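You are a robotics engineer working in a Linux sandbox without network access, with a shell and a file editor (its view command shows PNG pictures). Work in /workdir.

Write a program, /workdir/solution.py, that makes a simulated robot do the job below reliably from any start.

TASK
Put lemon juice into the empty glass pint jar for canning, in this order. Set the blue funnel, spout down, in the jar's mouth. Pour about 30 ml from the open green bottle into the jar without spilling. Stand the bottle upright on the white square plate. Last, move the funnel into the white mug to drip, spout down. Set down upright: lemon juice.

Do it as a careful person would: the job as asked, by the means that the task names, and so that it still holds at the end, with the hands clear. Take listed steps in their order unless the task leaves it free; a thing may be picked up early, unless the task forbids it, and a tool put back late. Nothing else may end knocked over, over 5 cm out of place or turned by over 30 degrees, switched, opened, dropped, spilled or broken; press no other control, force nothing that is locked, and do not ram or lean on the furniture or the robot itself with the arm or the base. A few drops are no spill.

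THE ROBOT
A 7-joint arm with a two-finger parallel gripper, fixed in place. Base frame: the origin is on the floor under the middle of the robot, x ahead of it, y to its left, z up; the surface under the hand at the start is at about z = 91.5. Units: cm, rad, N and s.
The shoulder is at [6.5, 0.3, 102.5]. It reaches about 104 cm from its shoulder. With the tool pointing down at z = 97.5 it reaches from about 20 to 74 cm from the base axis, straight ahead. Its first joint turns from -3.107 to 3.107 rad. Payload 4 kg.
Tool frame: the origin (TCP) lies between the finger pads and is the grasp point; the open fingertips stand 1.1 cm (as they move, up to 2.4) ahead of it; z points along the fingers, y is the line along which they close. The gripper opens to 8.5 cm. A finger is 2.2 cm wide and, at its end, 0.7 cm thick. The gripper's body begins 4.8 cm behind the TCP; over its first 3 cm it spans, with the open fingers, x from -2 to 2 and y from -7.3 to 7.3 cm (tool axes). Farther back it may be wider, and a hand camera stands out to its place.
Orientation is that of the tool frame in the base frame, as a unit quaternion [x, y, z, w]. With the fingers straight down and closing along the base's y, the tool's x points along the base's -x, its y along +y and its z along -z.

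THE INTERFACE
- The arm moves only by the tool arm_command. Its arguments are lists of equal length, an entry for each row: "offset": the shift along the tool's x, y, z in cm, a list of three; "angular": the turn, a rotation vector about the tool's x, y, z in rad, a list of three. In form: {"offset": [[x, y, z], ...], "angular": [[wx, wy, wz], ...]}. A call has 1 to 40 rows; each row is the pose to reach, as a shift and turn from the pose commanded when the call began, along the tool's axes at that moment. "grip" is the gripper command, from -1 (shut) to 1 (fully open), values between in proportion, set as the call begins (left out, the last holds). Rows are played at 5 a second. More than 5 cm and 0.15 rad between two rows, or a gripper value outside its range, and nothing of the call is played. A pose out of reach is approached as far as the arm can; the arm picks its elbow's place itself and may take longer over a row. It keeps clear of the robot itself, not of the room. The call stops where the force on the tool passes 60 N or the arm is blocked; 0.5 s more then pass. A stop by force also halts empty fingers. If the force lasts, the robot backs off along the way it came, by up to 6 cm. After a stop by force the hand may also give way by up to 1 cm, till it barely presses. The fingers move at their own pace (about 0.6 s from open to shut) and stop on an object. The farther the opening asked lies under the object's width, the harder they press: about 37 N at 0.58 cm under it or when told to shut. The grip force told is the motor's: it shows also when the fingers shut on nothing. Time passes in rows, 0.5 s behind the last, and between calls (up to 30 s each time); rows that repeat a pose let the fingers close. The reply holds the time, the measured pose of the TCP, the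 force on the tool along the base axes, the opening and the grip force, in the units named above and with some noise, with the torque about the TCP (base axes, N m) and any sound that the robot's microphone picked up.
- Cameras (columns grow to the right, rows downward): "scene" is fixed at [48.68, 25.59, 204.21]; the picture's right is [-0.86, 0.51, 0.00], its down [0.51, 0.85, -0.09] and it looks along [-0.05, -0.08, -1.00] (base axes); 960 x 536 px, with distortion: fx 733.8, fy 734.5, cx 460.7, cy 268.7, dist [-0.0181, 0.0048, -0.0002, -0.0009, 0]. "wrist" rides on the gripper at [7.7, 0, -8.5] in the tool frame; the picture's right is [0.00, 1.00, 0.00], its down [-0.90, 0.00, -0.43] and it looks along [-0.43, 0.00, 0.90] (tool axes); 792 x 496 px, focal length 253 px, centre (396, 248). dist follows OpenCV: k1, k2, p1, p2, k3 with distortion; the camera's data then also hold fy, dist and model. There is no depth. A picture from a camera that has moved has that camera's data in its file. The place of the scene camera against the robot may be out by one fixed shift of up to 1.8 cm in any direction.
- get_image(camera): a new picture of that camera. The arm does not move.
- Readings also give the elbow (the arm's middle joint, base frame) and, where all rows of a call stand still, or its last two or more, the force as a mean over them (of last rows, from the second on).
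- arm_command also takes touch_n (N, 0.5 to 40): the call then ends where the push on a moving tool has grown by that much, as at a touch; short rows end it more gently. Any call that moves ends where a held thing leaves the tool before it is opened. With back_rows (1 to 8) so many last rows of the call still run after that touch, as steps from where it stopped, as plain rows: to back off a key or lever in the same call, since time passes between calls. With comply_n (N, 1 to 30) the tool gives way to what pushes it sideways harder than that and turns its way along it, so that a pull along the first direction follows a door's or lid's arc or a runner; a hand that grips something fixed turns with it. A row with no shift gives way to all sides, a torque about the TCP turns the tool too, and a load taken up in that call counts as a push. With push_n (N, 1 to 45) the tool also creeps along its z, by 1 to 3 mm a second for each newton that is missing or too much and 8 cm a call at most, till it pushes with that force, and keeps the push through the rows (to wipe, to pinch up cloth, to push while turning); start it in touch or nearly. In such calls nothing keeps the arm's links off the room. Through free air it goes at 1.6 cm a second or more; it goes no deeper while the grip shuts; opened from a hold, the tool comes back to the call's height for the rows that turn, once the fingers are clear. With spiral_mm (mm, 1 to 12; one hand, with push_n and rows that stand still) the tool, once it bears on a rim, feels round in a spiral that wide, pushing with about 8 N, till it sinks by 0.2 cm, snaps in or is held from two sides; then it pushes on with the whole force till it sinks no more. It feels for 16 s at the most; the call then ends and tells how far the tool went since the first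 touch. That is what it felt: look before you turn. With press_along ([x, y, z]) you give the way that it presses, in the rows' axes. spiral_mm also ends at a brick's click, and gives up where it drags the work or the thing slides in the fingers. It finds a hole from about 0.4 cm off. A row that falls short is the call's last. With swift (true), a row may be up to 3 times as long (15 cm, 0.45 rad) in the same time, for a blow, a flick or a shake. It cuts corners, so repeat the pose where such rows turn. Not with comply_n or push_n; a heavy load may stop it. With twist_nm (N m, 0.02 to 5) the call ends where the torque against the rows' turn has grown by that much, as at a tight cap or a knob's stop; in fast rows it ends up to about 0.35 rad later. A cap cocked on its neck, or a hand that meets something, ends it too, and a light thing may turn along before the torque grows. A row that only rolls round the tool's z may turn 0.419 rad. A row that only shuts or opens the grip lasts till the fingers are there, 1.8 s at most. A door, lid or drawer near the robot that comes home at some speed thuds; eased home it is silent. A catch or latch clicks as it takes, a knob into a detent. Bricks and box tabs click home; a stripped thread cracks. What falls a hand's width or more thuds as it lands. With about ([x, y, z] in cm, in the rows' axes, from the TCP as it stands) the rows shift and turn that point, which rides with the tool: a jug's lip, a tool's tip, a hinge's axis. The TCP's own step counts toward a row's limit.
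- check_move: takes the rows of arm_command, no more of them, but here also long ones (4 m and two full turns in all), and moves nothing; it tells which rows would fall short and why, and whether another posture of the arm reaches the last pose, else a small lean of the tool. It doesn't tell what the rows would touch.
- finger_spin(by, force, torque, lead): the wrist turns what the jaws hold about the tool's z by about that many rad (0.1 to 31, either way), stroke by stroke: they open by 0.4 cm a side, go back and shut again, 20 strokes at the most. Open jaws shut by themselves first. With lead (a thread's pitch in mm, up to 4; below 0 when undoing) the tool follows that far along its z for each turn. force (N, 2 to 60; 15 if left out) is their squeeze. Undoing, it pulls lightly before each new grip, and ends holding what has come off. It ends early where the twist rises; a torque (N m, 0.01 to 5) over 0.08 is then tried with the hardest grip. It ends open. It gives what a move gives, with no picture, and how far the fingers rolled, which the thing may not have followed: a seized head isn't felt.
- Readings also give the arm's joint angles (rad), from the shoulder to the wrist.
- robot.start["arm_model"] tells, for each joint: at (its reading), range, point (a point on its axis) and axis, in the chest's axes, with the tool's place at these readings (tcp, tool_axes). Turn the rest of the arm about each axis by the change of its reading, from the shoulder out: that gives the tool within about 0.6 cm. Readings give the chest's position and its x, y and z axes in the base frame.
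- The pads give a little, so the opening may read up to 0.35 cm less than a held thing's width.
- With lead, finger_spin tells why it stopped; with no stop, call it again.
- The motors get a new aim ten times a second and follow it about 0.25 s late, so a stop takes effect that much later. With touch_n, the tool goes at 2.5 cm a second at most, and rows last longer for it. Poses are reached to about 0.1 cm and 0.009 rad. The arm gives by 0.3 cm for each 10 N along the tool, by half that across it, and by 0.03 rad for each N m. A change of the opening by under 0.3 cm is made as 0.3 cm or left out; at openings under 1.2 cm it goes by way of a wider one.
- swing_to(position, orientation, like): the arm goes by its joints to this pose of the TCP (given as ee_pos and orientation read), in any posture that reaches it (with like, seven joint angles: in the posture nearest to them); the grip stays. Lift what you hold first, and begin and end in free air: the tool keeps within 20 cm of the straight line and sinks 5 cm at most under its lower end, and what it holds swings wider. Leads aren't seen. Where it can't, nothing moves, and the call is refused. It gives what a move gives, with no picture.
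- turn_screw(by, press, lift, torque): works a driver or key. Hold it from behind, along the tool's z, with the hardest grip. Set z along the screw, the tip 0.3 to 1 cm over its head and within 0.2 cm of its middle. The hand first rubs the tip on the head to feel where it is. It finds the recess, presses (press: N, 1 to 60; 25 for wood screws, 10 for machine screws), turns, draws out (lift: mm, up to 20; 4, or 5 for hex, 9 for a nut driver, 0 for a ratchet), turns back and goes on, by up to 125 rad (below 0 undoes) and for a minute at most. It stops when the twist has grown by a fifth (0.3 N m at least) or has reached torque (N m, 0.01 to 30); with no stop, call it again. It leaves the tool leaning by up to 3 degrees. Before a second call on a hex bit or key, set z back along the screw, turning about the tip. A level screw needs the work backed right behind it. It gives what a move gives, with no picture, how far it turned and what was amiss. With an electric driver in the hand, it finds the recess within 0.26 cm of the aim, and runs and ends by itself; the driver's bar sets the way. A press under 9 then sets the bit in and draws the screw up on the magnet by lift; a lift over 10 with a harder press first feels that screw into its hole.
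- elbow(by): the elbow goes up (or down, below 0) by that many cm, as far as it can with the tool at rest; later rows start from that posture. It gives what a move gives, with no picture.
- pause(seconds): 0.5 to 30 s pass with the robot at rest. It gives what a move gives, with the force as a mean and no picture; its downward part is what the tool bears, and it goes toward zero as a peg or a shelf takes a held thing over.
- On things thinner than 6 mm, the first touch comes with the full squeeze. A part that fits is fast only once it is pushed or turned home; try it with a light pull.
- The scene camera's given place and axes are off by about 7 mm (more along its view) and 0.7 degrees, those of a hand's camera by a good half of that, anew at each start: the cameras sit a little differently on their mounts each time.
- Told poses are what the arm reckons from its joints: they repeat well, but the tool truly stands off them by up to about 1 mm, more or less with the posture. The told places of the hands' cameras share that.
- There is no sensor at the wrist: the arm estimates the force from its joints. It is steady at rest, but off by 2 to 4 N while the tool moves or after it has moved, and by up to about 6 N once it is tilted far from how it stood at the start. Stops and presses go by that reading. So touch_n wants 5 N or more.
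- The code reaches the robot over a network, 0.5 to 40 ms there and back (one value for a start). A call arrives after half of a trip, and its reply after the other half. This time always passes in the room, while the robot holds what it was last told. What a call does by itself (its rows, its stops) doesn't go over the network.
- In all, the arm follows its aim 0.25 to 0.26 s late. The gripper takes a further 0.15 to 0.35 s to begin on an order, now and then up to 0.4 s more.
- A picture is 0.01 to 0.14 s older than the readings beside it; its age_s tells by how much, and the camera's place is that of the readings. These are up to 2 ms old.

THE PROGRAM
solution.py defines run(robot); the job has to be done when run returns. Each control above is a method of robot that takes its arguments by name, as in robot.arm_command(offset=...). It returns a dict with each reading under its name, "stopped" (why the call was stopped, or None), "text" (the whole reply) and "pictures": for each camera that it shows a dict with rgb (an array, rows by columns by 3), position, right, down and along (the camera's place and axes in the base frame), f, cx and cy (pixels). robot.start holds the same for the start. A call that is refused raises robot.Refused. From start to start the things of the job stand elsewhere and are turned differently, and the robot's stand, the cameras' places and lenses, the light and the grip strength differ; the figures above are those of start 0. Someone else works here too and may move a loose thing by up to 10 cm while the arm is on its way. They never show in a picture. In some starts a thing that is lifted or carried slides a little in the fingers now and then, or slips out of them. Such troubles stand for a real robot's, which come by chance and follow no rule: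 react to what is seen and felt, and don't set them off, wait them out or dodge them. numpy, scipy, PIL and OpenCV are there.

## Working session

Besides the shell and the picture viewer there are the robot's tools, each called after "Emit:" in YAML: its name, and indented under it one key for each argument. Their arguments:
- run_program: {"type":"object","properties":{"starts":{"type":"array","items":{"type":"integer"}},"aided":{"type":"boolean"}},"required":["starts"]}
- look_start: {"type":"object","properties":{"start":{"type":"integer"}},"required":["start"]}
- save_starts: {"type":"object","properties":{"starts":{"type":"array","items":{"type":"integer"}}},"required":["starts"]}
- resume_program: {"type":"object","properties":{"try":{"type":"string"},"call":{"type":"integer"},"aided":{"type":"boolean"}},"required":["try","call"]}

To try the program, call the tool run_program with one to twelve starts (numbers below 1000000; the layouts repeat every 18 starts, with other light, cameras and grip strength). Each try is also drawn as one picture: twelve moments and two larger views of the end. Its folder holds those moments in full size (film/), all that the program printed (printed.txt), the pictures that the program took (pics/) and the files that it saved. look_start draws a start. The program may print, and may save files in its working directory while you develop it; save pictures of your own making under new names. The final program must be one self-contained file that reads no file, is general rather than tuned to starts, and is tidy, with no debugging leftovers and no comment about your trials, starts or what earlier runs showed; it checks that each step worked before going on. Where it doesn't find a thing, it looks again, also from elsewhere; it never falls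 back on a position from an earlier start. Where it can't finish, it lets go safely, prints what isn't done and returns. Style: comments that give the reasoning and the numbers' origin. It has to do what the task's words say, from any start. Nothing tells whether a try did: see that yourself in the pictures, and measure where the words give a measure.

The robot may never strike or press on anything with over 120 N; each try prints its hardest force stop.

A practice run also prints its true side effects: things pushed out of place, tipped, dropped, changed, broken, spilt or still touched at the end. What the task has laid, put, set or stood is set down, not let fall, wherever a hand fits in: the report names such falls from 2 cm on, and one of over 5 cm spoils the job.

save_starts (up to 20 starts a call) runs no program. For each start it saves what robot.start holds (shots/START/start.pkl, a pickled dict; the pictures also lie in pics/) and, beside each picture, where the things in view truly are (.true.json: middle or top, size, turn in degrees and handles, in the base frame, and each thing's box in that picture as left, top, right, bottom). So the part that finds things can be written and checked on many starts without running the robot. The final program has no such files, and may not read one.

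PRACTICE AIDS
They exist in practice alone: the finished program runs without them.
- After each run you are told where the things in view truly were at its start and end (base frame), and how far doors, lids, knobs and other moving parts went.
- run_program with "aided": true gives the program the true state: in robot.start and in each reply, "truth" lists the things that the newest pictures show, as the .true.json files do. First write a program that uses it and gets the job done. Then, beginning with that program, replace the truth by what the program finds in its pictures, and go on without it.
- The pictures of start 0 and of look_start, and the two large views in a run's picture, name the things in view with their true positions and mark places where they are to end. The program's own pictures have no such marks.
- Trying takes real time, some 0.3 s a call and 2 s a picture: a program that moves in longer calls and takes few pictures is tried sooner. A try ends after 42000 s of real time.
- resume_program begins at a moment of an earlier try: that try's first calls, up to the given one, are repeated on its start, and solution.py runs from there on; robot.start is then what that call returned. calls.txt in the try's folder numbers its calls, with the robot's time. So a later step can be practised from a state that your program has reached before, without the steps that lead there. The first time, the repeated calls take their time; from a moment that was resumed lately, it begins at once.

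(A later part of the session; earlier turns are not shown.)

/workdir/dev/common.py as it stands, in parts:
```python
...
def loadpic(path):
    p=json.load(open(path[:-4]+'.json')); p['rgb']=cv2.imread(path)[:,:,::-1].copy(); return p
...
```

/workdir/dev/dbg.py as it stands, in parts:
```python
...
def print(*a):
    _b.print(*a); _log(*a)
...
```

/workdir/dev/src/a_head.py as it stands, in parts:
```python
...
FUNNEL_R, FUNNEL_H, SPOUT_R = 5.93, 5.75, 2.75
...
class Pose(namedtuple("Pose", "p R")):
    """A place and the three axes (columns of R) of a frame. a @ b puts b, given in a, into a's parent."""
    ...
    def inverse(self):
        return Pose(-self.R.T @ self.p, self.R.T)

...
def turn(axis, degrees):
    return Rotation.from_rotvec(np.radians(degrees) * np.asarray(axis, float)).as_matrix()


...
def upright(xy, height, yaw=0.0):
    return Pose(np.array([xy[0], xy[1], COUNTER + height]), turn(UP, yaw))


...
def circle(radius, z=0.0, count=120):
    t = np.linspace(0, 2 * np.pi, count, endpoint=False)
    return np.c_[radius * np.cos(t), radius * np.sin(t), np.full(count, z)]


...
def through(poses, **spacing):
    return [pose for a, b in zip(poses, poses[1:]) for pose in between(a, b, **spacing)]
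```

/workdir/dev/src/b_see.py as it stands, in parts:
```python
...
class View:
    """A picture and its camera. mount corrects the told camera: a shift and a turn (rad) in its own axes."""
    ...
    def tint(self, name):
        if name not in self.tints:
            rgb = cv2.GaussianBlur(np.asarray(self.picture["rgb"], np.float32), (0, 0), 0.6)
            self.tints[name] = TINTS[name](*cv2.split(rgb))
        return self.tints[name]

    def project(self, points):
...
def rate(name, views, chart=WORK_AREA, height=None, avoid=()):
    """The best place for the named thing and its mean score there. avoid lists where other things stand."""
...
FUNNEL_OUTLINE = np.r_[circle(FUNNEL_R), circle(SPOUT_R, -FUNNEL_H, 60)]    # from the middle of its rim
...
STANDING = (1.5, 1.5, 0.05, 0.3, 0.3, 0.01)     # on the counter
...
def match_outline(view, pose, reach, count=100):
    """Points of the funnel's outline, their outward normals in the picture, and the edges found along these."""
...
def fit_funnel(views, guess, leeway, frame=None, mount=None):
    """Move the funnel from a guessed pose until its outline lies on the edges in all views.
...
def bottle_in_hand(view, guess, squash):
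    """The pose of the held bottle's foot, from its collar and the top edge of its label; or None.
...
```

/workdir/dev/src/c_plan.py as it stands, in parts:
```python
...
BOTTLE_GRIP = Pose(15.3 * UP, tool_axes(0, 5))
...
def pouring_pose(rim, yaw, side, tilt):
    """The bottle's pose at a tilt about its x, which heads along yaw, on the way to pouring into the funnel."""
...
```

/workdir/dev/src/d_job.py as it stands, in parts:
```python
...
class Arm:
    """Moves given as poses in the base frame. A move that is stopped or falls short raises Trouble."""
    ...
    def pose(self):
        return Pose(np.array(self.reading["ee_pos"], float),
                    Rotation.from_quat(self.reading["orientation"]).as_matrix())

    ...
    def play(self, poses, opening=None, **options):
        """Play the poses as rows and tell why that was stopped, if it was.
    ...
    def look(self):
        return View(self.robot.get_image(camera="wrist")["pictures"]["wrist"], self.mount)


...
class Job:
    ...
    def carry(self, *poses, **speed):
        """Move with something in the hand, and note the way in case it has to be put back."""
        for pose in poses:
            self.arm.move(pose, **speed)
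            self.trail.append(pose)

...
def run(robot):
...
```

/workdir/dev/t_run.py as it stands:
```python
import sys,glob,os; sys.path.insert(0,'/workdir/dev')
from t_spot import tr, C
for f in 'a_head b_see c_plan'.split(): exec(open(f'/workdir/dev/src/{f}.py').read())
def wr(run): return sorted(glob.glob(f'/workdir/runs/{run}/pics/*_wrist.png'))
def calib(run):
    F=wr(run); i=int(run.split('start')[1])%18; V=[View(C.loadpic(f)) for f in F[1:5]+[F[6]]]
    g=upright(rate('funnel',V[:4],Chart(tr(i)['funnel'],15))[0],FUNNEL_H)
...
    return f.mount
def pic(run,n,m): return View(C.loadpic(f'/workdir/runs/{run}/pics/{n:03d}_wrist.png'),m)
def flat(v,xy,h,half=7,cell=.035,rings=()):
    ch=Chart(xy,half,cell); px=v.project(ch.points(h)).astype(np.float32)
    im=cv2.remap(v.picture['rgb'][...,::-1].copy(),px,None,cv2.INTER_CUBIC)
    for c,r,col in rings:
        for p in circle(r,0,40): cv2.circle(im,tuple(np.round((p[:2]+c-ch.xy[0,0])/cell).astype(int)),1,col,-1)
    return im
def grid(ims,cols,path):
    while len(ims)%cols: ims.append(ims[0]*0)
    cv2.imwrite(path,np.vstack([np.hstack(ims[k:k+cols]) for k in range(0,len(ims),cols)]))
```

```bash
cd /workdir/runs; echo == 10; head -60 013_start10/log.txt | cut -c1-200; echo == 17; cat 013_start17/log.txt | cut -c1-200
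```

```text
== 10
   support [1.   0.42 0.56 1.  ]
#11 t19 survey real31 f[49.18 -4.79 97.26] l0.3 bottle[50.87 27.88] plate[70.61 -1.81] berries[89.6  -7.22] mug[35.92 11.25] jar[49.57 16.18] st36.4
#11 t19 posture None [50.87 27.88] real37
#11 t19 posture 1 [62.37 28.88] real57
#13 t39 bottle [50.56 27.63]  T[50.9, 28.1, 103.7] tilt0 z[91.5, 115.8]
#15 t41 bottle [50.38 27.49]  T[50.9, 28.1, 103.7] tilt0 z[91.5, 115.8]
  #22 STOP stopped in row 9: the force on the tool changed by as much as was aske [62.02, 28.32, 107.88] [-1.9, -5.1, -3.4]
#22 lower 1.2800000000000011
   support [0.66 0.29 0.56 1.  ]
#35 t77 survey real160 f[49.18 -4.83 97.26] l0.3 bottle[62.76 29.43] plate[70.72 -1.85] berries[89.61 -7.24] mug[35.94 11.19] jar[49.71 16.19] st36.4
#35 t77 posture 1 [62.76 29.43] real172
route the funnel: gap3.7 cost2.9 
   support [1.]
#37 t95 funnel [49.14 -4.54 94.4 ] lean0.1  T[49.1, -4.6, 94.4] tilt0 z[91.5, 97.3]
   support [0.9]
#39 t97 funnel [49.16 -4.46 94.43] lean0.2  T[49.1, -4.6, 94.4] tilt0 z[91.5, 97.3]
   support [0.66 0.03 0.56 1.   0.9 ]
   support [0.72]
#44 t104 held f [49.31 -4.91 95.97] lean1.5 [-2.76 -4.28 -0.61]  T[49.2, -4.7, 95.9] tilt1 z[92.8, 99.0]
route the jar: gap3.6 cost2.0 
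   support [0.72]
#48 t111 held f [ 42.37  25.87 113.37] lean0.2 [-2.75 -4.28 -0.61]  T[42.2, 26.0, 113.2] tilt0 z[110.3, 116.2]
mouth [49.75 15.78] -> [49.79 15.86] cam [ 49.68  16.43 122.84]
   support [0.73]
#51 t116 held f [ 49.72  15.92 108.88] lean0.5 [-2.75 -4.26 -0.61]  T[49.6, 16.1, 108.8] tilt1 z[105.8, 111.7]
  #53 STOP stopped in row 12: the force on the tool changed by as much as was ask [49.46, 10.81, 107.46] [-2.0, -3.0, 1.2]
#53 lower 1.1228372716162625
#55 t123 seated [49.79 15.86]  T[49.6, 16.1, 97.9] tilt0 z[91.5, 104.3]
   support [1.   1.   1.   0.55]
#66 t139 survey real350 f[ 49.76  15.93 108.1 ] l0.8 bottle[63.01 29.6 ] plate[70.6  -1.75] berries[89.09 -7.07] mug[35.93 11.22] jar[49.76 15.93] st36.4
#66 t139 posture 1 [63.01 29.6 ] real366
#66 t139 posture 1 [63.01 29.6 ] real377
Trying again, as it found no way there; nothing moved.
   support [1.   0.95 0.94 0.96]
#77 t172 survey real471 f[ 49.76  15.92 108.1 ] l0.9 bottle[63.01 29.62] plate[70.6  -1.69] berries[88.86 -7.17] mug[35.92 11.24] jar[49.76 15.92] st36.4
#77 t172 posture 1 [63.01 29.62] real481
#77 t172 posture 1 [63.01 29.62] real490
route the bottle: gap2.9 cost3.3 
#80 t214 bottle [63.03 29.19]  T[62.8, 29.7, 103.7] tilt0 z[91.5, 115.8]
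#82 t215 bottle [62.93 29.45]  T[62.8, 29.7, 103.7] tilt0 z[91.5, 115.8]
#87 t222 held b [ 62.94  29.76 104.81] lean1.8 [-0.2   0.07 15.12] o7.03 g37.9  T[62.9, 29.8, 104.6] tilt1 z[92.4, 116.8]
#89 t224 held b [ 62.94  29.71 104.86] lean1.3 [-0.15  0.07 15.07] o7.03 g38.0  T[62.9, 29.8, 104.6] tilt1 z[92.4, 116.8]
#89 t224 juice 723.3
dip juice693.3 want30.0 [72.72 80.84] 19
route the pouring place: gap2.9 cost1.6 (90, -1)
#94 t233 held b [ 62.43  16.   116.22] lean0.2 [-0.2   0.05 15.09] o7.03 g38.4  T[62.4, 16.1, 116.0] tilt2 z[103.7, 128.3]
#94 t233 juice 723.8
dip juice723.8 want29.0 [71.38 79.88] 18
Trying again, as the bottle is not properly in the fingers.
  #104 STOP stopped in row 5: the force on the tool changed by as much as was aske [62.93, 29.24, 106.88] [-2.7, -2.5, -0.8]
#104 lower 0.7894127158008644
   support [1.   1.   1.   0.54]
#117 t281 survey real1061 f[ 49.79  15.93 108.11] l0.8 bottle[63.18 29.18] plate[70.62 -1.76] berries[89.42 -7.22] mug[35.94 11.21] jar[49.79 15.93] st36.4
#117 t281 posture 1 [63.18 29.18] real1070
#117 t281 posture 1 [63.18 29.18] real1080
route the bottle: gap2.9 cost3.4 
#120 t321 bottle [63.19 28.67]  T[63.0, 29.3, 103.7] tilt0 z[91.5, 115.8]
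#122 t323 bottle [63.1  29.02]  T[63.0, 29.3, 103.7] tilt0 z[91.5, 115.8]
#127 t330 held b [ 63.09  29.45 104.8 ] lean2.0 [-0.32  0.05 15.17] o7.03 g37.9  T[63.0, 29.5, 104.6] tilt0 z[92.4, 116.8]
#129 t332 held b [ 63.11  29.39 104.87] lean1.5 [-0.28  0.06 15.12] o7.03 g37.9  T[63.0, 29.5, 104.6] tilt0 z[92.4, 116.8]
== 17
   support [1.   1.   0.89 1.  ]
#11 t19 survey real29 f[47.68  2.81 97.26] l0.1 bottle[63.47 21.66] plate[70.25 -1.67] berries[88.01 -6.46] mug[34.88 -7.33] jar[50.54 27.4 ] st36.0
#11 t19 posture 1 [63.47 21.66] real47
route the funnel: gap1.7 cost7.2 
   support [1.]
#13 t37 funnel [47.69  3.06 94.37] lean0.1  T[47.7, 2.9, 94.4] tilt0 z[91.5, 97.3]
   support [1.]
Trying again, as the funnel has been moved.
   support [1.   0.4  0.67 1.  ]
#26 t52 survey real108 f[54.12 -4.4  97.25] l0.1 bottle[63.62 21.71] plate[70.53 -1.46] berries[88.71 -6.59] mug[34.99 -7.36] jar[50.73 27.44] st36.0
#26 t52 posture 1 [63.62 21.71] real119
route the funnel: gap1.6 cost7.3 
   support [1.]
#28 t70 funnel [54.19 -4.24 94.33] lean0.1  T[54.0, -4.4, 94.4] tilt0 z[91.5, 97.3]
   support [0.89]
#30 t71 funnel [54.21 -4.24 94.28] lean0.2  T[54.0, -4.4, 94.4] tilt0 z[91.5, 97.3]
   support [1.   0.39 0.67 1.   0.89]
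   support [0.49]
#35 t79 held f [54.12 -4.43 95.7 ] lean1.4 [-2.47  4.59 -0.41]  T[54.0, -4.3, 95.8] tilt0 z[92.9, 98.8]
route the jar: gap1.6 cost6.4 
   support [0.69]
#39 t88 held f [ 63.06  25.08 120.99] lean3.3 [-2.7   4.42 -0.49]  T[63.1, 25.1, 121.0] tilt4 z[117.6, 124.3]
mouth [50.39 27.37] -> [50.36 27.31] cam [ 51.07  27.23 130.76]
   support [0.7]
#42 t93 held f [ 50.43  27.23 108.86] lean0.5 [-2.69  4.42 -0.49]  T[50.5, 27.3, 108.9] tilt0 z[105.9, 111.8]
  #44 STOP stopped in row 14: the force on the tool changed by as much as was ask [45.9, 24.89, 107.45] [-0.9, -0.7, 1.3]
#44 lower 0.9908034845027487
#46 t102 seated [50.36 27.31]  T[50.5, 27.3, 97.9] tilt0 z[91.5, 104.3]
   support [0.95 1.   0.55 0.95]
#57 t117 survey real271 f[ 50.5   27.39 108.  ] l0.4 bottle[63.46 21.7 ] plate[70.37 -1.48] berries[88.2 -6.6] mug[34.9  -7.31] jar[50.5  27.39] st36.0
#57 t117 posture 1 [63.46 21.7 ] real278
#57 t117 posture 1 [63.46 21.7 ] real286
route the bottle: gap2.9 cost2.3 
#60 t157 bottle [63.35 21.41]  T[63.5, 21.7, 103.7] tilt0 z[91.5, 115.8]
#62 t159 bottle [63.37 21.58]  T[63.5, 21.7, 103.7] tilt0 z[91.5, 115.8]
#67 t167 held b [ 63.51  21.95 103.75] lean2.2 [-0.25  0.01 16.49] o7.07 g40.6  T[63.5, 21.8, 103.7] tilt0 z[91.5, 115.9]
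#69 t169 held b [ 63.5   21.9  103.81] lean2.0 [-0.23  0.03 16.44] o6.99 g39.6  T[63.5, 21.8, 103.7] tilt0 z[91.5, 115.9]
#69 t169 juice 599.0
dip juice569.0 want30.0 [76.68 84.46] 19
route the pouring place: gap2.9 cost1.4 (70, -1)
#74 t177 held b [ 62.46  22.96 116.16] lean1.1 [-0.22  0.02 16.47] o6.99 g39.2  T[62.5, 22.9, 116.1] tilt2 z[103.7, 128.4]
#74 t177 juice 602.1
dip juice602.1 want29.0 [75.73 83.63] 18
#77 t184 held b [ 62.52  22.73 110.81] lean75.5 [ 0.05 -0.04 16.36] o6.99 g39.4  T[62.9, 22.7, 110.8] tilt75 z[102.9, 118.7]
   support [0.6]
#77 t184 funnel [ 50.32  27.33 105.08] lean0.3  T[50.6, 27.4, 105.1] tilt0 z[102.1, 108.0]
#83 t198 held b [ 62.14  22.01 115.1 ] lean0.6 [ 1.12  0.03 17.49] o6.85 g41.3  T[62.4, 22.6, 115.0] tilt1 z[102.7, 127.3]
#83 t198 juice 604.3
dip juice604.3 want31.2 [75.66 83.44] 20
Trying again, as a move did not arrive (out of reach).
  #90 STOP stopped in row 2: the force on the tool changed by as much as was aske [63.62, 22.3, 109.51] [-2.5, -0.1, 1.3]
  #91 STOP stopped in row 3: the force on the tool changed by as much as was aske [63.67, 22.38, 109.53] [-1.6, -0.2, 1.8]
#91 lower 1.0440546204455643
   support [0.99 0.94 1.   0.45]
#104 t241 survey real1145 f[ 49.11  28.5  108.  ] l1.1 bottle[63.57 21.61] plate[70.3  -1.52] berries[88.41 -6.45] mug[34.92 -7.28] jar[49.11 28.5 ] st36.0
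#104 t241 posture 1 [63.57 21.61] real1153
#104 t241 posture 1 [63.57 21.61] real1160
route the bottle: gap2.9 cost1.3 
#107 t276 bottle [63.25 20.97]  T[63.6, 21.6, 103.7] tilt0 z[91.5, 115.8]
#109 t278 bottle [63.36 21.37]  T[63.6, 21.6, 103.7] tilt0 z[91.5, 115.8]
#114 t286 held b [ 63.6   21.96 104.66] lean1.9 [-0.56  0.   15.3 ] o6.99 g42.7  T[63.6, 21.7, 104.6] tilt0 z[92.4, 116.8]
#116 t288 held b [ 63.56  21.91 104.72] lean1.4 [-0.51 -0.   15.23] o6.99 g42.1  T[63.6, 21.8, 104.6] tilt0 z[92.4, 116.8]
#116 t288 juice 568.7
dip juice538.7 want30.0 [77.53 85.29] 19
route the pouring place: gap2.9 cost1.2 (60, -1)
#121 t295 held b [ 60.01  22.13 116.07] lean0.7 [-0.47  0.01 15.26] o6.99 g42.4  T[60.0, 22.0, 116.0] tilt2 z[103.6, 128.3]
#121 t295 juice 571.2
route the plate: gap5.2 cost0.0 
#125 t303 held b [ 70.33  -1.51 107.26] lean0.4 [-0.48  0.02 15.28] o6.99 g42.2  T[70.3, -1.6, 107.2] tilt1 z[94.9, 119.5]
  #127 STOP stopped in row 10: the force on the tool changed by as much as was ask [70.04, -1.91, 107.32] [-2.1, -0.7, 2.2]
#127 lower 1.1405769324100277
#128 t306 held b [ 70.28  -1.49 104.27] lean0.2 [-0.48 -0.01 15.25] o6.99 g42.6  T[70.3, -1.6, 104.2] tilt2 z[91.8, 116.5]
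   support [0.96 0.92 0.97 0.45]
#141 t332 survey real1389 f[ 49.13  28.53 107.96] l1.1 bottle[70.46 -2.04] plate[70.3  -1.52] berries[89.79 -6.61] mug[34.93 -7.28] jar[49.13 28.53] st36.0
route the funnel: gap2.7 cost3.0 
   support [1.]
#143 t338 funnel [ 49.11  28.33 105.07] lean1.0  T[49.1, 28.5, 105.1] tilt0 z[102.1, 108.0]
   support [0.8]
#145 t340 funnel [ 49.04  28.38 105.09] lean0.9  T[49.1, 28.5, 105.1] tilt0 z[102.1, 108.0]
   support [0.65]
#150 t347 held f [ 49.01  28.47 106.59] lean0.9 [-3.6  -3.73 -0.42]  T[49.1, 28.5, 106.6] tilt1 z[103.6, 109.6]
route the mug: gap2.7 cost2.4 
   support [0.57]
#154 t353 held f [ 36.3    4.96 110.  ] lean0.8 [-3.54 -3.68 -0.5 ]  T[36.4, 5.1, 110.0] tilt0 z[107.1, 112.9]
mouth [34.72 -7.43] -> [34.72 -7.39] cam [ 34.39  -7.34 119.53]
   support [0.59]
#157 t357 held f [ 34.73  -7.38 105.5 ] lean0.2 [-3.58 -3.67 -0.47]  T[34.9, -7.3, 105.5] tilt1 z[102.5, 108.5]
  #159 STOP stopped in row 13: the force on the tool changed by as much as was ask [31.22, -11.11, 104.02] [-0.1, 0.8, 2.7]
#159 lower 0.942991273681443
#161 t365 seated [34.72 -7.39]  T[33.3, -6.2, 96.2] tilt0 z[91.5, 101.0]
   support [1.   0.78 0.17 1.  ]
#172 t380 survey real1495 f[ 34.8   -7.3  104.47] l2.4 bottle[70.45 -2.03] plate[70.3  -1.52] berries[89.78 -6.61] mug[34.8 -7.3] jar[49.2  28.52] st36.0
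Done: 31 ml poured.
```

```bash
cd /workdir/runs; sed -n 72,95p 013_start17/calls.txt | cut -c1-260; ls 013_start17/pics | grep png | tr '\n' ' '; cat ../dev/t_held.py | head -30; cat ../dev/mont.py
```

```text
72 175.3 s arm_command
73 177.3 s pause
74 177.3 s get_image
75 182.3 s arm_command
76 183.9 s pause
77 183.9 s get_image
78 184.9 s arm_command
79 188.8 s arm_command
80 190.8 s pause
81 196.3 s arm_command
82 198.3 s pause
83 198.3 s get_image
84 203.3 s arm_command
85 208.4 s arm_command
86 209.3 s arm_command
87 210.0 s arm_command
88 211.3 s arm_command
89 213.6 s arm_command
90 214.8 s arm_command
91 215.9 s arm_command
92 217.6 s arm_command
93 219.8 s arm_command
94 222.0 s arm_command
95 223.3 s arm_command
000_scene.png 000_wrist.png 005_scene.png 006_wrist.png 008_wrist.png 011_wrist.png 013_wrist.png 016_wrist.png 018_wrist.png 023_scene.png 024_wrist.png 026_wrist.png 028_wrist.png 031_wrist.png 034_wrist.png 036_wrist.png 042_wrist.png 047_wrist.png 051_wrist.png 062_scene.png 063_wrist.png 065_wrist.png 067_wrist.png 070_wrist.png 074_wrist.png 077_wrist.png 082_wrist.png 085_wrist.png 090_wrist.png 094_wrist.png 101_wrist.png 118_scene.png 119_wrist.png 121_wrist.png 123_wrist.png 125_wrist.png 129_wrist.png 131_wrist.png 137_wrist.png 139_wrist.png 144_wrist.png 149_wrist.png 152_wrist.png 159_scene.png 160_wrist.png 162_wrist.png 164_wrist.png 166_wrist.png 168_wrist.png 170_wrist.png 176_wrist.png 180_wrist.png 183_wrist.png 192_scene.png 193_wrist.png 195_wrist.png 197_wrist.png 199_wrist.png exec(open('t_run.py').read())
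import re
def callpics(run):
    """call number -> picture file"""
    n=[int(l.split()[0]) for l in open(f'/workdir/runs/{run}/calls.txt') if 'get_image' in l]
    F=sorted(f for f in glob.glob(f'/workdir/runs/{run}/pics/*.png') if '/000_' not in f)
    assert len(n)==len(F); return dict(zip(n,F))
def toolpose(p):
    R=np.array([p['right'],p['down'],p['along']]).T@np.array([[0,1,0],[-.9063,0,-.4226],[-.4226,0,.9063]]); return Pose(np.array(p['position'])-R@CAMERA,R)
if __name__=='__main__':
    ims=[]
    for run,ns in (('011_start5',[209,213]),('011_start16',[87,237])):
        m=calib(run); cp=callpics(run)
        for n in ns:
            v=View(C.loadpic(cp[n]),m); im=v.picture['rgb'][...,::-1].copy(); t=v.tint('blue')
            ims+= [im[100:420,150:640], cv2.cvtColor(np.clip(t*2+60,0,255).astype(np.uint8),cv2.COLOR_GRAY2BGR)[100:420,150:640]]
    grid(ims,4,'/tmp/m.png')
import sys,cv2,numpy as np
# usage: mont.py out cols scale files...
out,cols,sc=sys.argv[1],int(sys.argv[2]),float(sys.argv[3])
ims=[]
for f in sys.argv[4:]:
    crop=None
    if '@' in f: f,c=f.split('@'); crop=list(map(int,c.split(',')))
    im=cv2.imread(f)
    if crop: im=im[crop[1]:crop[3],crop[0]:crop[2]]
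    im=cv2.resize(im,None,fx=sc,fy=sc,interpolation=cv2.INTER_AREA if sc<1 else cv2.INTER_CUBIC)
    cv2.putText(im,f.split('/')[-1][:-4],(4,14),0,0.45,(0,255,255),1); ims.append(im)
h=max(i.shape[0] for i in ims);w=max(i.shape[1] for i in ims);rows=-(-len(ims)//cols)
M=np.zeros((rows*h,cols*w,3),np.uint8)
for k,i in enumerate(ims): M[k//cols*h:k//cols*h+i.shape[0],k%cols*w:k%cols*w+i.shape[1]]=i
cv2.imwrite(out,M)
```

```bash
cd /workdir/dev; cat > cp.py <<'EOF'
import sys,glob,subprocess
def callpics(run):
    n=[int(l.split()[0]) for l in open(f'/workdir/runs/{run}/calls.txt') if 'get_image' in l]
    F=sorted(f for f in glob.glob(f'/workdir/runs/{run}/pics/*.png') if '/000_' not in f)
    return dict(zip(n,F))
if __name__=='__main__':
    # cp.py cols scale run:call[@crop] ...
    fs=[]
    for a in sys.argv[3:]:
        crop=''
        if '@' in a: a,crop=a.split('@'); crop='@'+crop
        r,n=a.split(':'); fs.append(callpics(r)[int(n)]+crop)
    subprocess.run(['python','/workdir/dev/mont.py','/tmp/m.png',sys.argv[1],sys.argv[2]]+fs)
EOF
python cp.py 2 1 013_start17:74 013_start17:77 013_start17:83 013_start17:121 013_start0:86 013_start10:97; cat t_run.py
```

```text
import sys,glob,os; sys.path.insert(0,'/workdir/dev')
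from t_spot import tr, C
for f in 'a_head b_see c_plan'.split(): exec(open(f'/workdir/dev/src/{f}.py').read())
def wr(run): return sorted(glob.glob(f'/workdir/runs/{run}/pics/*_wrist.png'))
def calib(run):
    F=wr(run); i=int(run.split('start')[1])%18; V=[View(C.loadpic(f)) for f in F[1:5]+[F[6]]]
    g=upright(rate('funnel',V[:4],Chart(tr(i)['funnel'],15))[0],FUNNEL_H)
    f=fit_funnel(V[:4],g,STANDING,mount=np.zeros(6))
    f=fit_funnel(V,f.pose,STANDING,mount=f.mount)
    return f.mount
def pic(run,n,m): return View(C.loadpic(f'/workdir/runs/{run}/pics/{n:03d}_wrist.png'),m)
def flat(v,xy,h,half=7,cell=.035,rings=()):
    ch=Chart(xy,half,cell); px=v.project(ch.points(h)).astype(np.float32)
    im=cv2.remap(v.picture['rgb'][...,::-1].copy(),px,None,cv2.INTER_CUBIC)
    for c,r,col in rings:
        for p in circle(r,0,40): cv2.circle(im,tuple(np.round((p[:2]+c-ch.xy[0,0])/cell).astype(int)),1,col,-1)
    return im
def grid(ims,cols,path):
    while len(ims)%cols: ims.append(ims[0]*0)
    cv2.imwrite(path,np.vstack([np.hstack(ims[k:k+cols]) for k in range(0,len(ims),cols)]))
```

View /tmp/m.png

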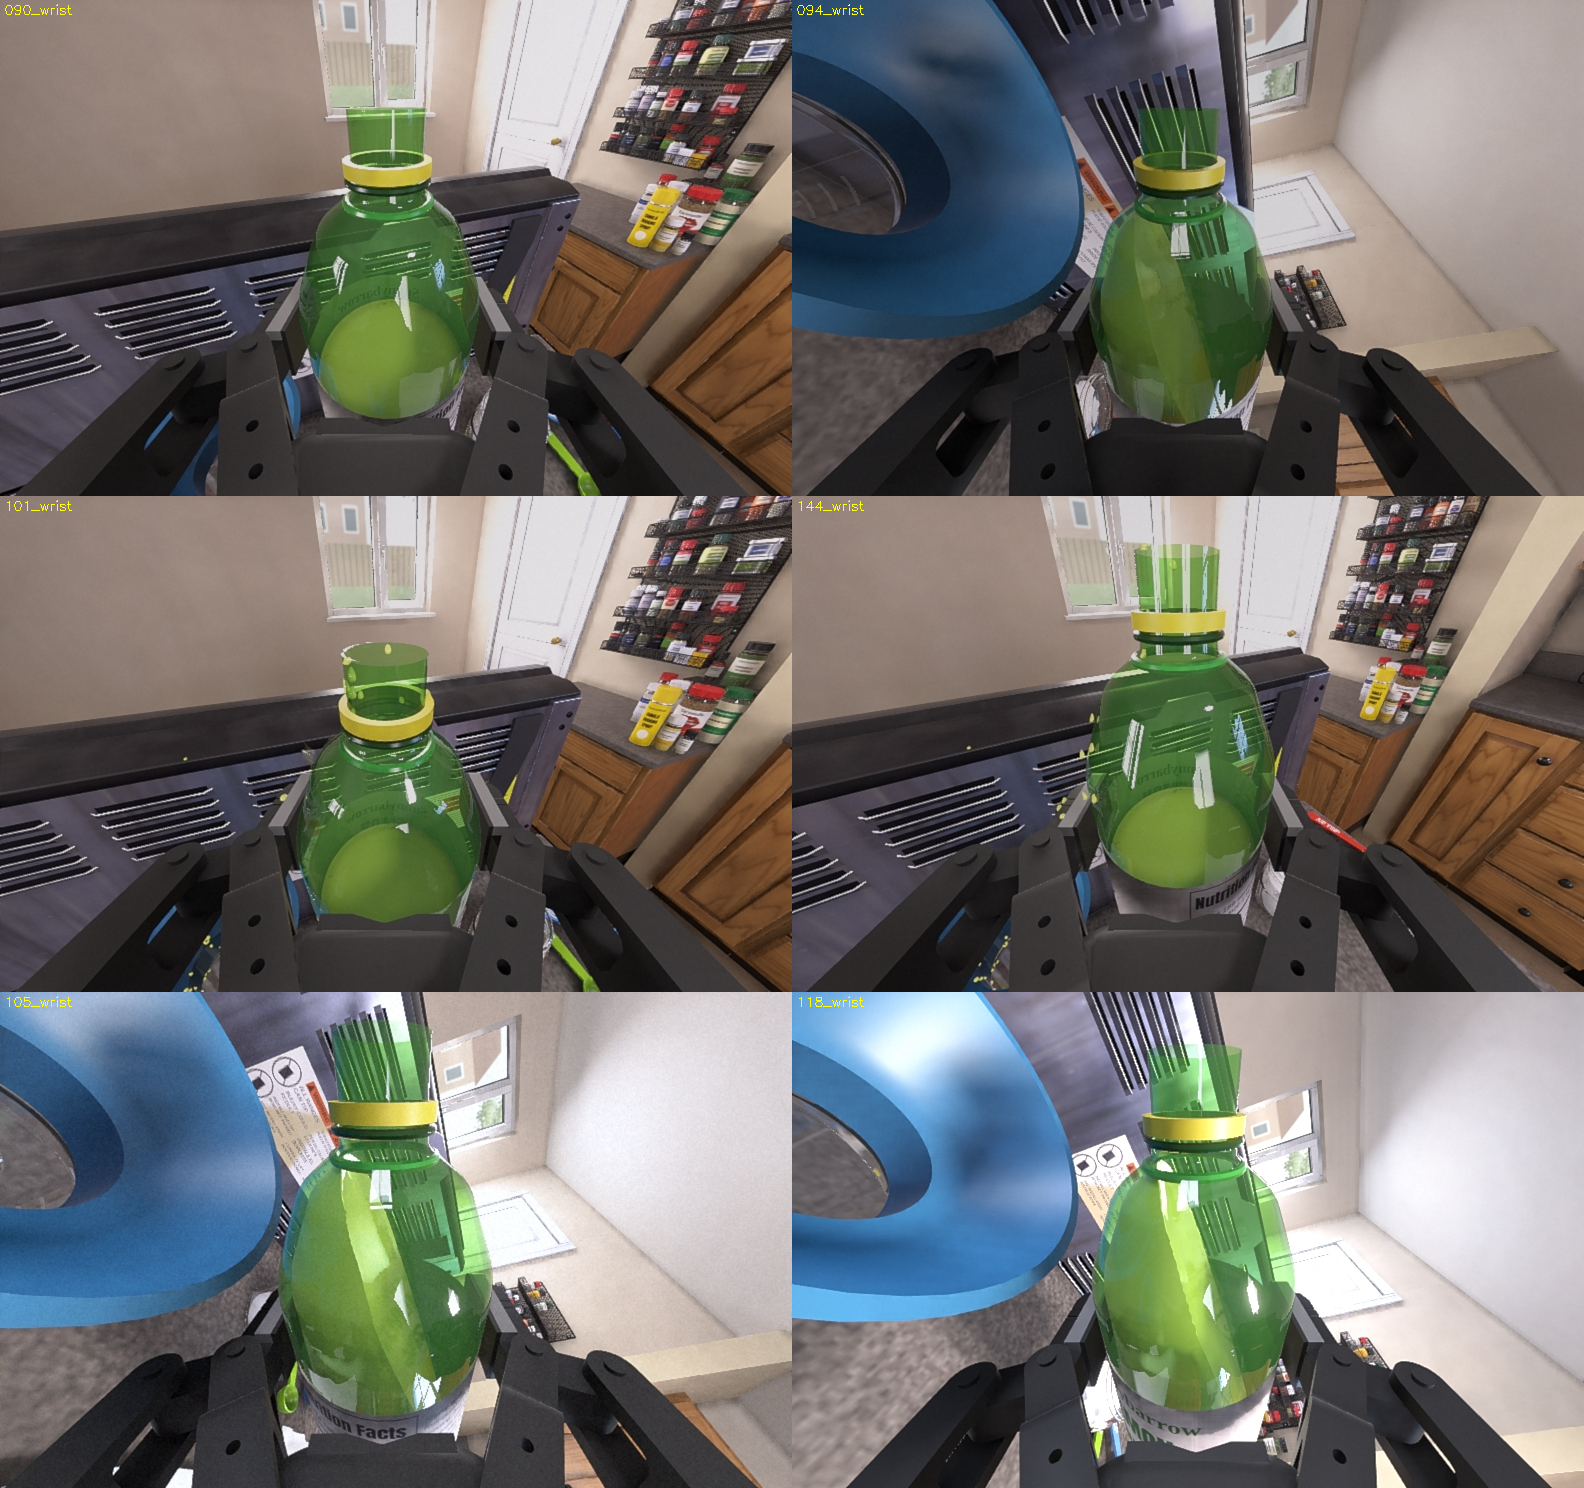

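```bash
cd /workdir/dev; cat > t_tilt.py <<'EOF'
exec(open('t_held.py').read().split("if __name__")[0])
ims=[]
for run,n,fp,cal in (('013_start0',86,[52.77,18.67,108.0],[1,2,3,4]),('013_start2',97,[51.29,14.55,108.0],0),('013_start10',97,[49.76,15.92,108.0],0),('013_start17',77,[50.5,27.39,108.0],0)):
    cp=callpics(run); ks=sorted(cp)
    i=int(run.split('start')[1])%18
    # calibrate: last survey before the funnel is taken + near view
    log=open(f'/workdir/runs/{run}/log.txt').read().split('\n')
    k=[j for j,l in enumerate(log) if 'held f' in l][0]
    near=[int(l.split()[0][1:]) for l in log[:k] if ' funnel [' in l][-1]; sv=[int(l.split()[0][1:]) for l in log[:k] if 'survey' in l][-1]
    V=[View(C.loadpic(cp[c])) for c in (sv-6,sv-4,sv-2,sv,near)]
    g=upright(rate('funnel',V[:4])[0],FUNNEL_H)
    f=fit_funnel(V[:4],g,STANDING,mount=np.zeros(6)); f=fit_funnel(V,f.pose,STANDING,mount=f.mount); m=f.mount
    np.save(f'/tmp/mount_{run}.npy',m); print(run,m.round(3),f.support)
    v=View(C.loadpic(cp[n]),m); P=Pose(np.array(fp),np.eye(3))
    f=fit_funnel([v],P,STANDING); print(f.pose.p-P.p,f.support)
    im=v.picture['rgb'][...,::-1].copy()
    for p in v.project(P.carry(FUNNEL_OUTLINE)): cv2.circle(im,tuple(np.round(np.clip(p,-9999,9999)).astype(int)),1,(0,0,255),-1)
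    mt=match_outline(v,f.pose,3)
    for p in mt.edges: cv2.circle(im,tuple(np.round(p).astype(int)),2,(0,255,255),-1)
    print(mt.shown,len(mt.edges))
    ims+=[im[:400,:520],cv2.cvtColor(np.clip(v.tint('yellow')*1.5+60,0,255).astype(np.uint8),cv2.COLOR_GRAY2BGR)[:400,:520]]
    for vv in V[1:2]:
        pass
grid(ims,4,'/tmp/m.png')
EOF
python t_tilt.py
```

```text
013_start0 [0.372 0.424 0.513 0.003 0.005 0.005] [1.   1.   1.   1.   0.89]
[ 0.034 -0.148  0.006] [0.2]
5 5
013_start2 [-0.392  0.371  0.037 -0.004  0.001 -0.003] [1.   0.14 0.59 1.   0.89]
[-0.145 -0.32  -0.027] [0.24]
6 6
013_start10 [-0.147 -0.049  0.118  0.001  0.001  0.006] [0.66 0.03 0.56 1.   0.9 ]
[-0.305 -0.141 -0.012] [0.24]
6 6
013_start17 [ 0.39   0.427 -0.048  0.    -0.006 -0.001] [1.   0.39 0.67 1.   0.89]
[-0.196 -0.083 -0.023] [0.6]
15 15
```

View /tmp/m.png

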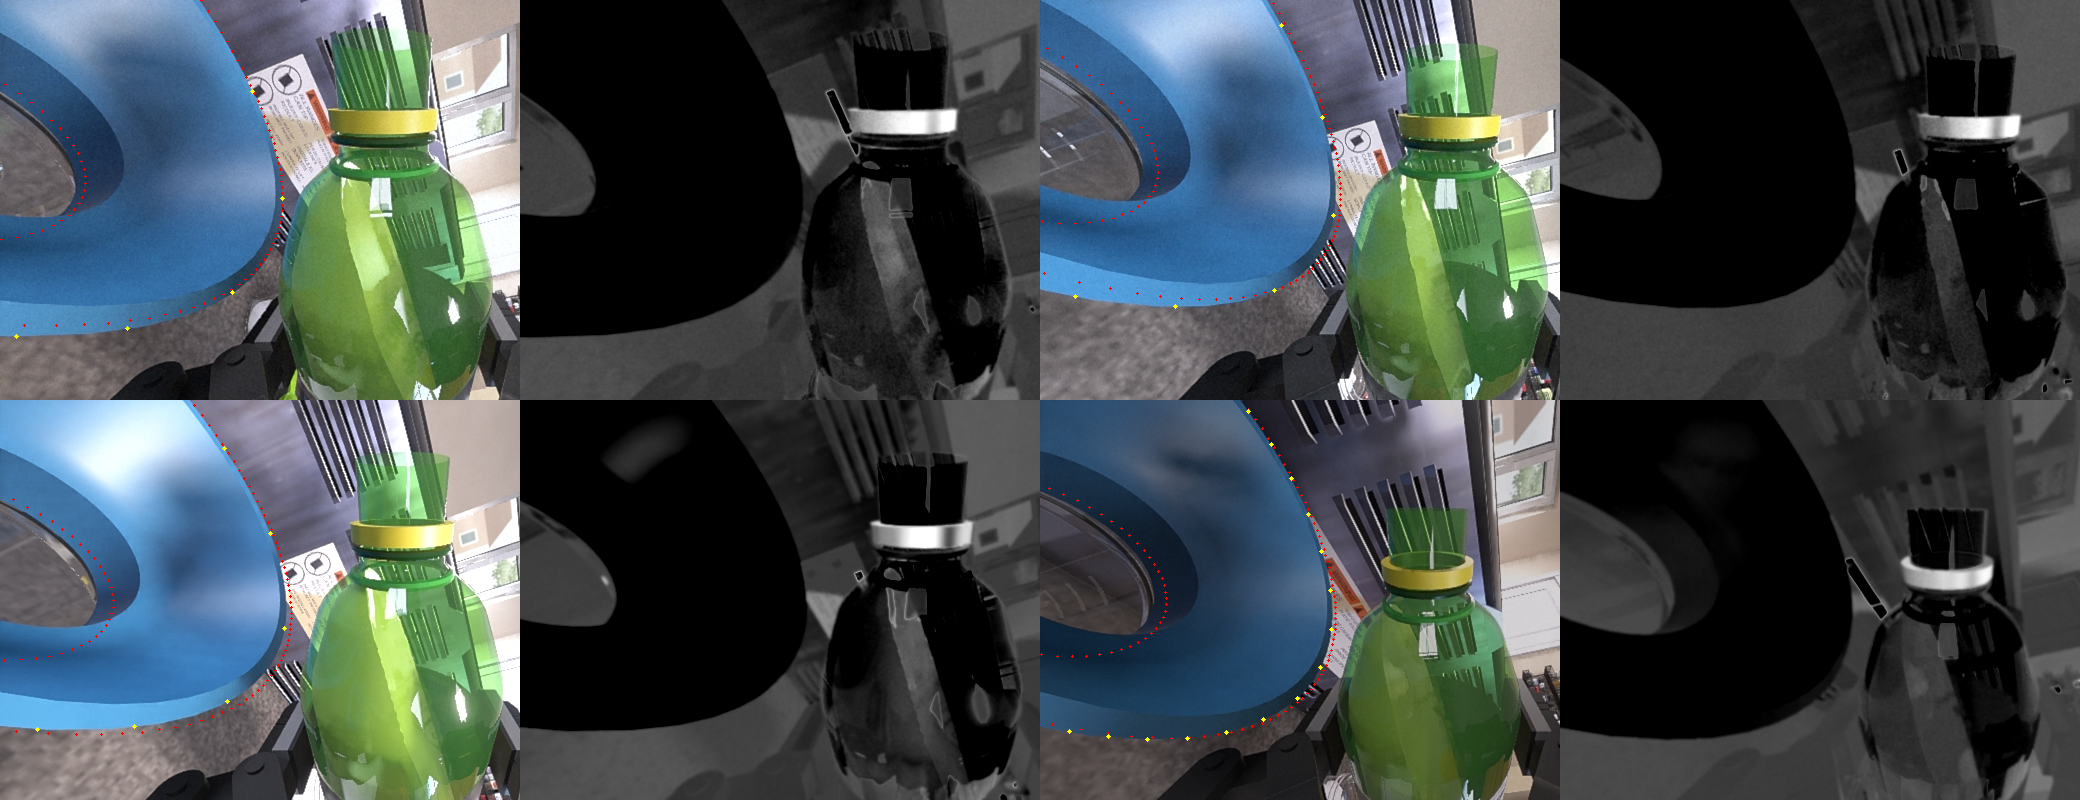

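View /workdir/runs/013_start17/film.png

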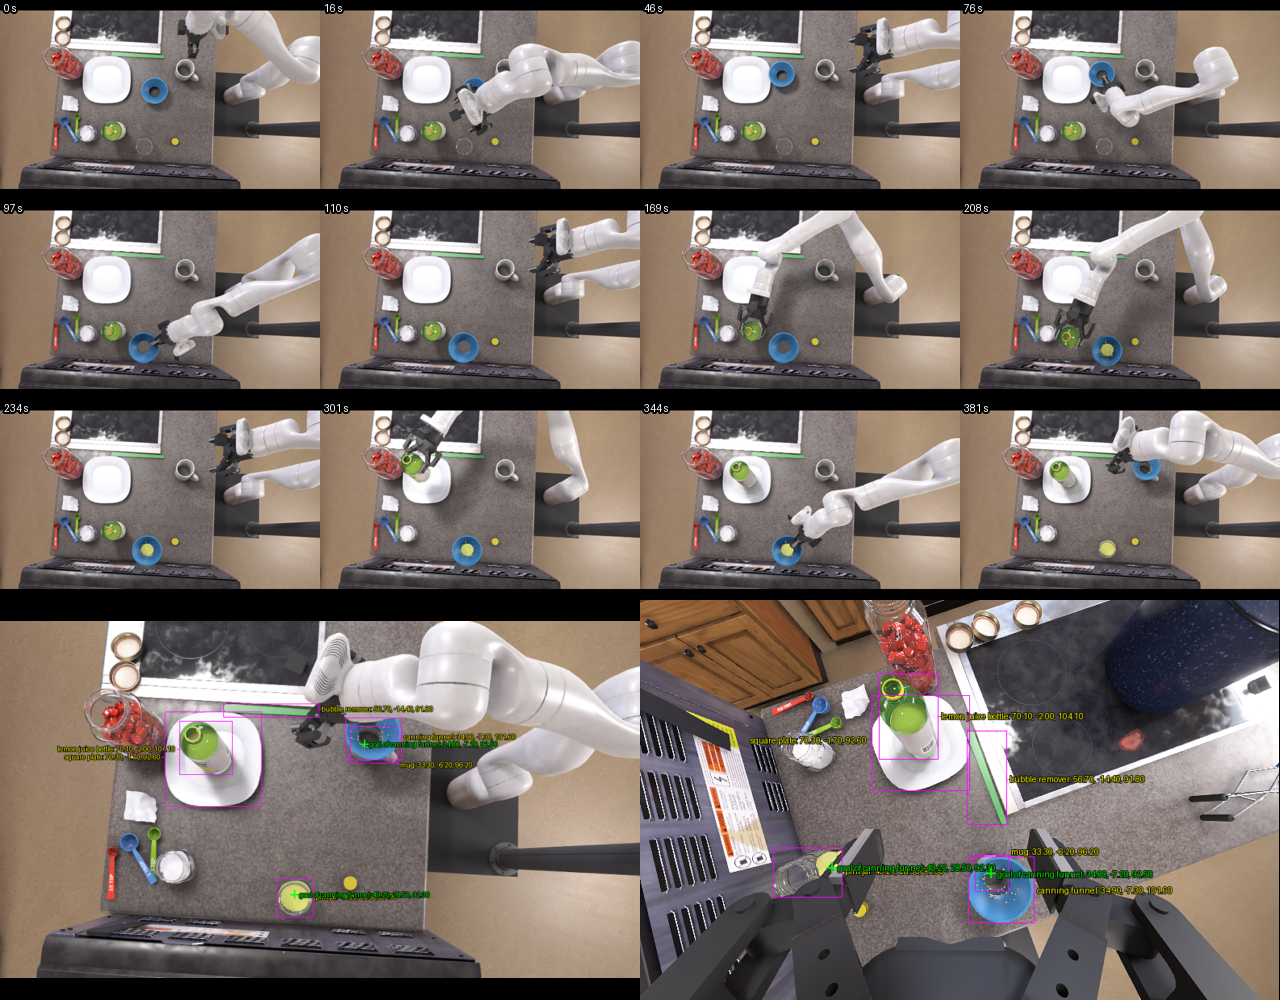

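```bash
cd /workdir/runs/013_start17; ls . film; cat printed.txt | head; cd /workdir/dev; python cp.py 2 1 013_start17:98 013_start17:100 013_start17:143 013_start17:145
```

```text
.:
calls.txt
film
film.png
log.txt
pics
printed.txt
solution.py

film:
00_0s.png
01_16s.png
02_46s.png
03_76s.png
04_97s.png
05_110s.png
06_169s.png
07_208s.png
08_234s.png
09_301s.png
10_344s.png
11_381s.png
Trying again, as the funnel has been moved.
Trying again, as a move did not arrive (out of reach).
Done: 31 ml poured.
```

```bash
cd /workdir/dev; grep -n swing ../runs/013_start17/calls.txt -B1 | cut -c1-100 | head -30; cat > /tmp/tail.py <<'EOF'

import pickle
def run(robot):
    np.set_printoptions(precision=2, suppress=True, linewidth=200)
    arm = Arm(robot); arm.mount = np.array([0.39, 0.427, -0.048, 0., -0.006, -0.001])
    print(robot.start.keys())
    rim = np.array([50.5, 27.39, 108.0])
    guess = Pose(np.array([0.05, -0.04, 16.36]), BOTTLE_GRIP.R)
    b = bottle_in_hand(arm.look(), arm.pose @ guess.inverse(), arm.opening / 7.8)
    grasp = b.inverse() @ arm.pose
    print(grasp.p, arm.reading["joint angles"])
    grasp = Pose(np.array([1.12, 0.03, 17.49]), grasp.R @ turn([0, 1, 0], 0))
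    for chunk in np.array_split(np.linspace(0, 75.66, 21)[1:], 5):
        poses = [pouring_pose(rim, 70, -1, t) @ grasp for t in chunk]
        s = arm.play(through([arm.pose] + poses, step=2.0))
        print(chunk[-1], s, arm.pose.p - poses[-1].p, arm.reading["joint angles"], arm.reading["force"], arm.reading["text"][:200] if s else "")
        robot.get_image(camera="scene")
EOF
cat src/a_head.py src/b_see.py src/c_plan.py src/d_job.py /tmp/tail.py > ../solution.py
```

```text
2-2 2.3 s arm_command
3:3 11.2 s swing_to
--
17-17 43.3 s arm_command
18:18 45.8 s swing_to
--
48-48 105.5 s arm_command
49:49 110.4 s swing_to
--
57-57 117.0 s get_image
58:58 150.2 s swing_to
--
95-95 223.3 s arm_command
96:96 233.8 s swing_to
--
104-104 241.3 s get_image
105:105 269.6 s swing_to
--
132-132 313.9 s arm_command
133:133 324.8 s swing_to
--
163-163 369.8 s arm_command
164:164 372.8 s swing_to
```

Emit:
resume_program:
  try: "runs/013_start17"
  call: 83
  aided: true

```text
start 17: the program ran to its end; ended at 206 s after 11 calls; force stops 0; side effects: lemon juice tipped; lemon juice is still touched; funnel is still touched; picture: runs/014_start17/film.png
truly, at the start (base frame, cm): canning funnel middle [47.7, 2.9, 94.4], turned 2.0 degrees; pint jar middle [50.5, 27.3, 97.9], turned -163.0 degrees; lemon juice bottle middle [63.5, 21.7, 103.7], turned 63.0 degrees; square plate middle [70.3, -1.7, 92.6], turned -86.0 degrees; mug middle [33.3, -6.2, 96.2], turned 146.0 degrees; bubble remover middle [56.7, -14.4, 91.8], turned 0.0 degrees
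truly, at the end (base frame, cm): canning funnel middle [51.0, 26.9, 105.6], turned 91.0 degrees; pint jar middle [50.6, 27.3, 98.0], turned -164.0 degrees; lemon juice bottle middle [63.5, 23.2, 112.2], turned 66.0 degrees; square plate middle [70.3, -1.7, 92.6], turned -86.0 degrees; mug middle [33.3, -6.2, 96.2], turned 146.0 degrees; salt jar middle [76.5, 23.7, 95.4], turned -70.0 degrees; rubber strap middle [82.5, 35.4, 109.1], turned to 0.0 degrees (shut 0.0, open 120.0); bottle cap middle [37.0, 25.0, 92.2], turned -90.0 degrees; teaspoon measure middle [82.4, 21.2, 91.9], turned -88.0 degrees; tablespoon measure middle [85.4, 22.3, 92.1], turned -55.0 degrees; paper towel middle [86.4, 10.5, 92.3], its own corners [[82.9, 14.1, 92.5], [83.4, 8.2, 94.0], [90.1, 6.9, 92.7], [90.3, 13.6, 91.5]], 88% lying open; half-teaspoon measure middle [91.6, 26.0, 91.8], turned -88.0 degrees; half-gallon jar middle [87.8, -6.3, 102.7], turned -84.0 degrees
truly, parts that move: rubber strap turns from 0 (shut) to 120 (open) degrees: 0 at the start, 0 to 0 on the way, 0 at the end
dict_keys(['stopped', 'text', 'time', 'ee_pos', 'orientation', 'force', 'ft_torque', 'opening', 'grip_force', 'joint angles', 'elbow', 'chest position', 'chest axes', 'taken', 'truth', 'pictures', 'arm_model'])
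[ 1.25  0.01 17.54] [2.3, -0.749, 1.974, 1.649, 2.105, -0.757, -1.215]
15.132 None [-0.03 -0.03 -0.08] [2.271, -0.784, 1.862, 1.712, 2.066, -0.641, -0.899] [-1.5, -0.3, -2.7] 
30.264 None [ 0.01 -0.09 -0.01] [2.229, -0.841, 1.756, 1.803, 2.051, -0.501, -0.562] [-0.6, -0.5, -1.8] 
45.396 None [-0.01  0.16  0.04] [2.217, -0.991, 1.627, 1.911, 2.04, -0.304, -0.18] [-0.9, 0.9, -2.3] 
60.528 None [ 0.12 -0.1   0.05] [2.227, -1.183, 1.506, 1.991, 2.119, -0.094, 0.136] [-0.6, 0.2, -2.9] 
75.66 None [ 0.22 -0.38  1.42] [2.234, -1.258, 1.489, 2.005, 2.253, -0.037, 0.335] [3.5, -4.7, 26.7]
```

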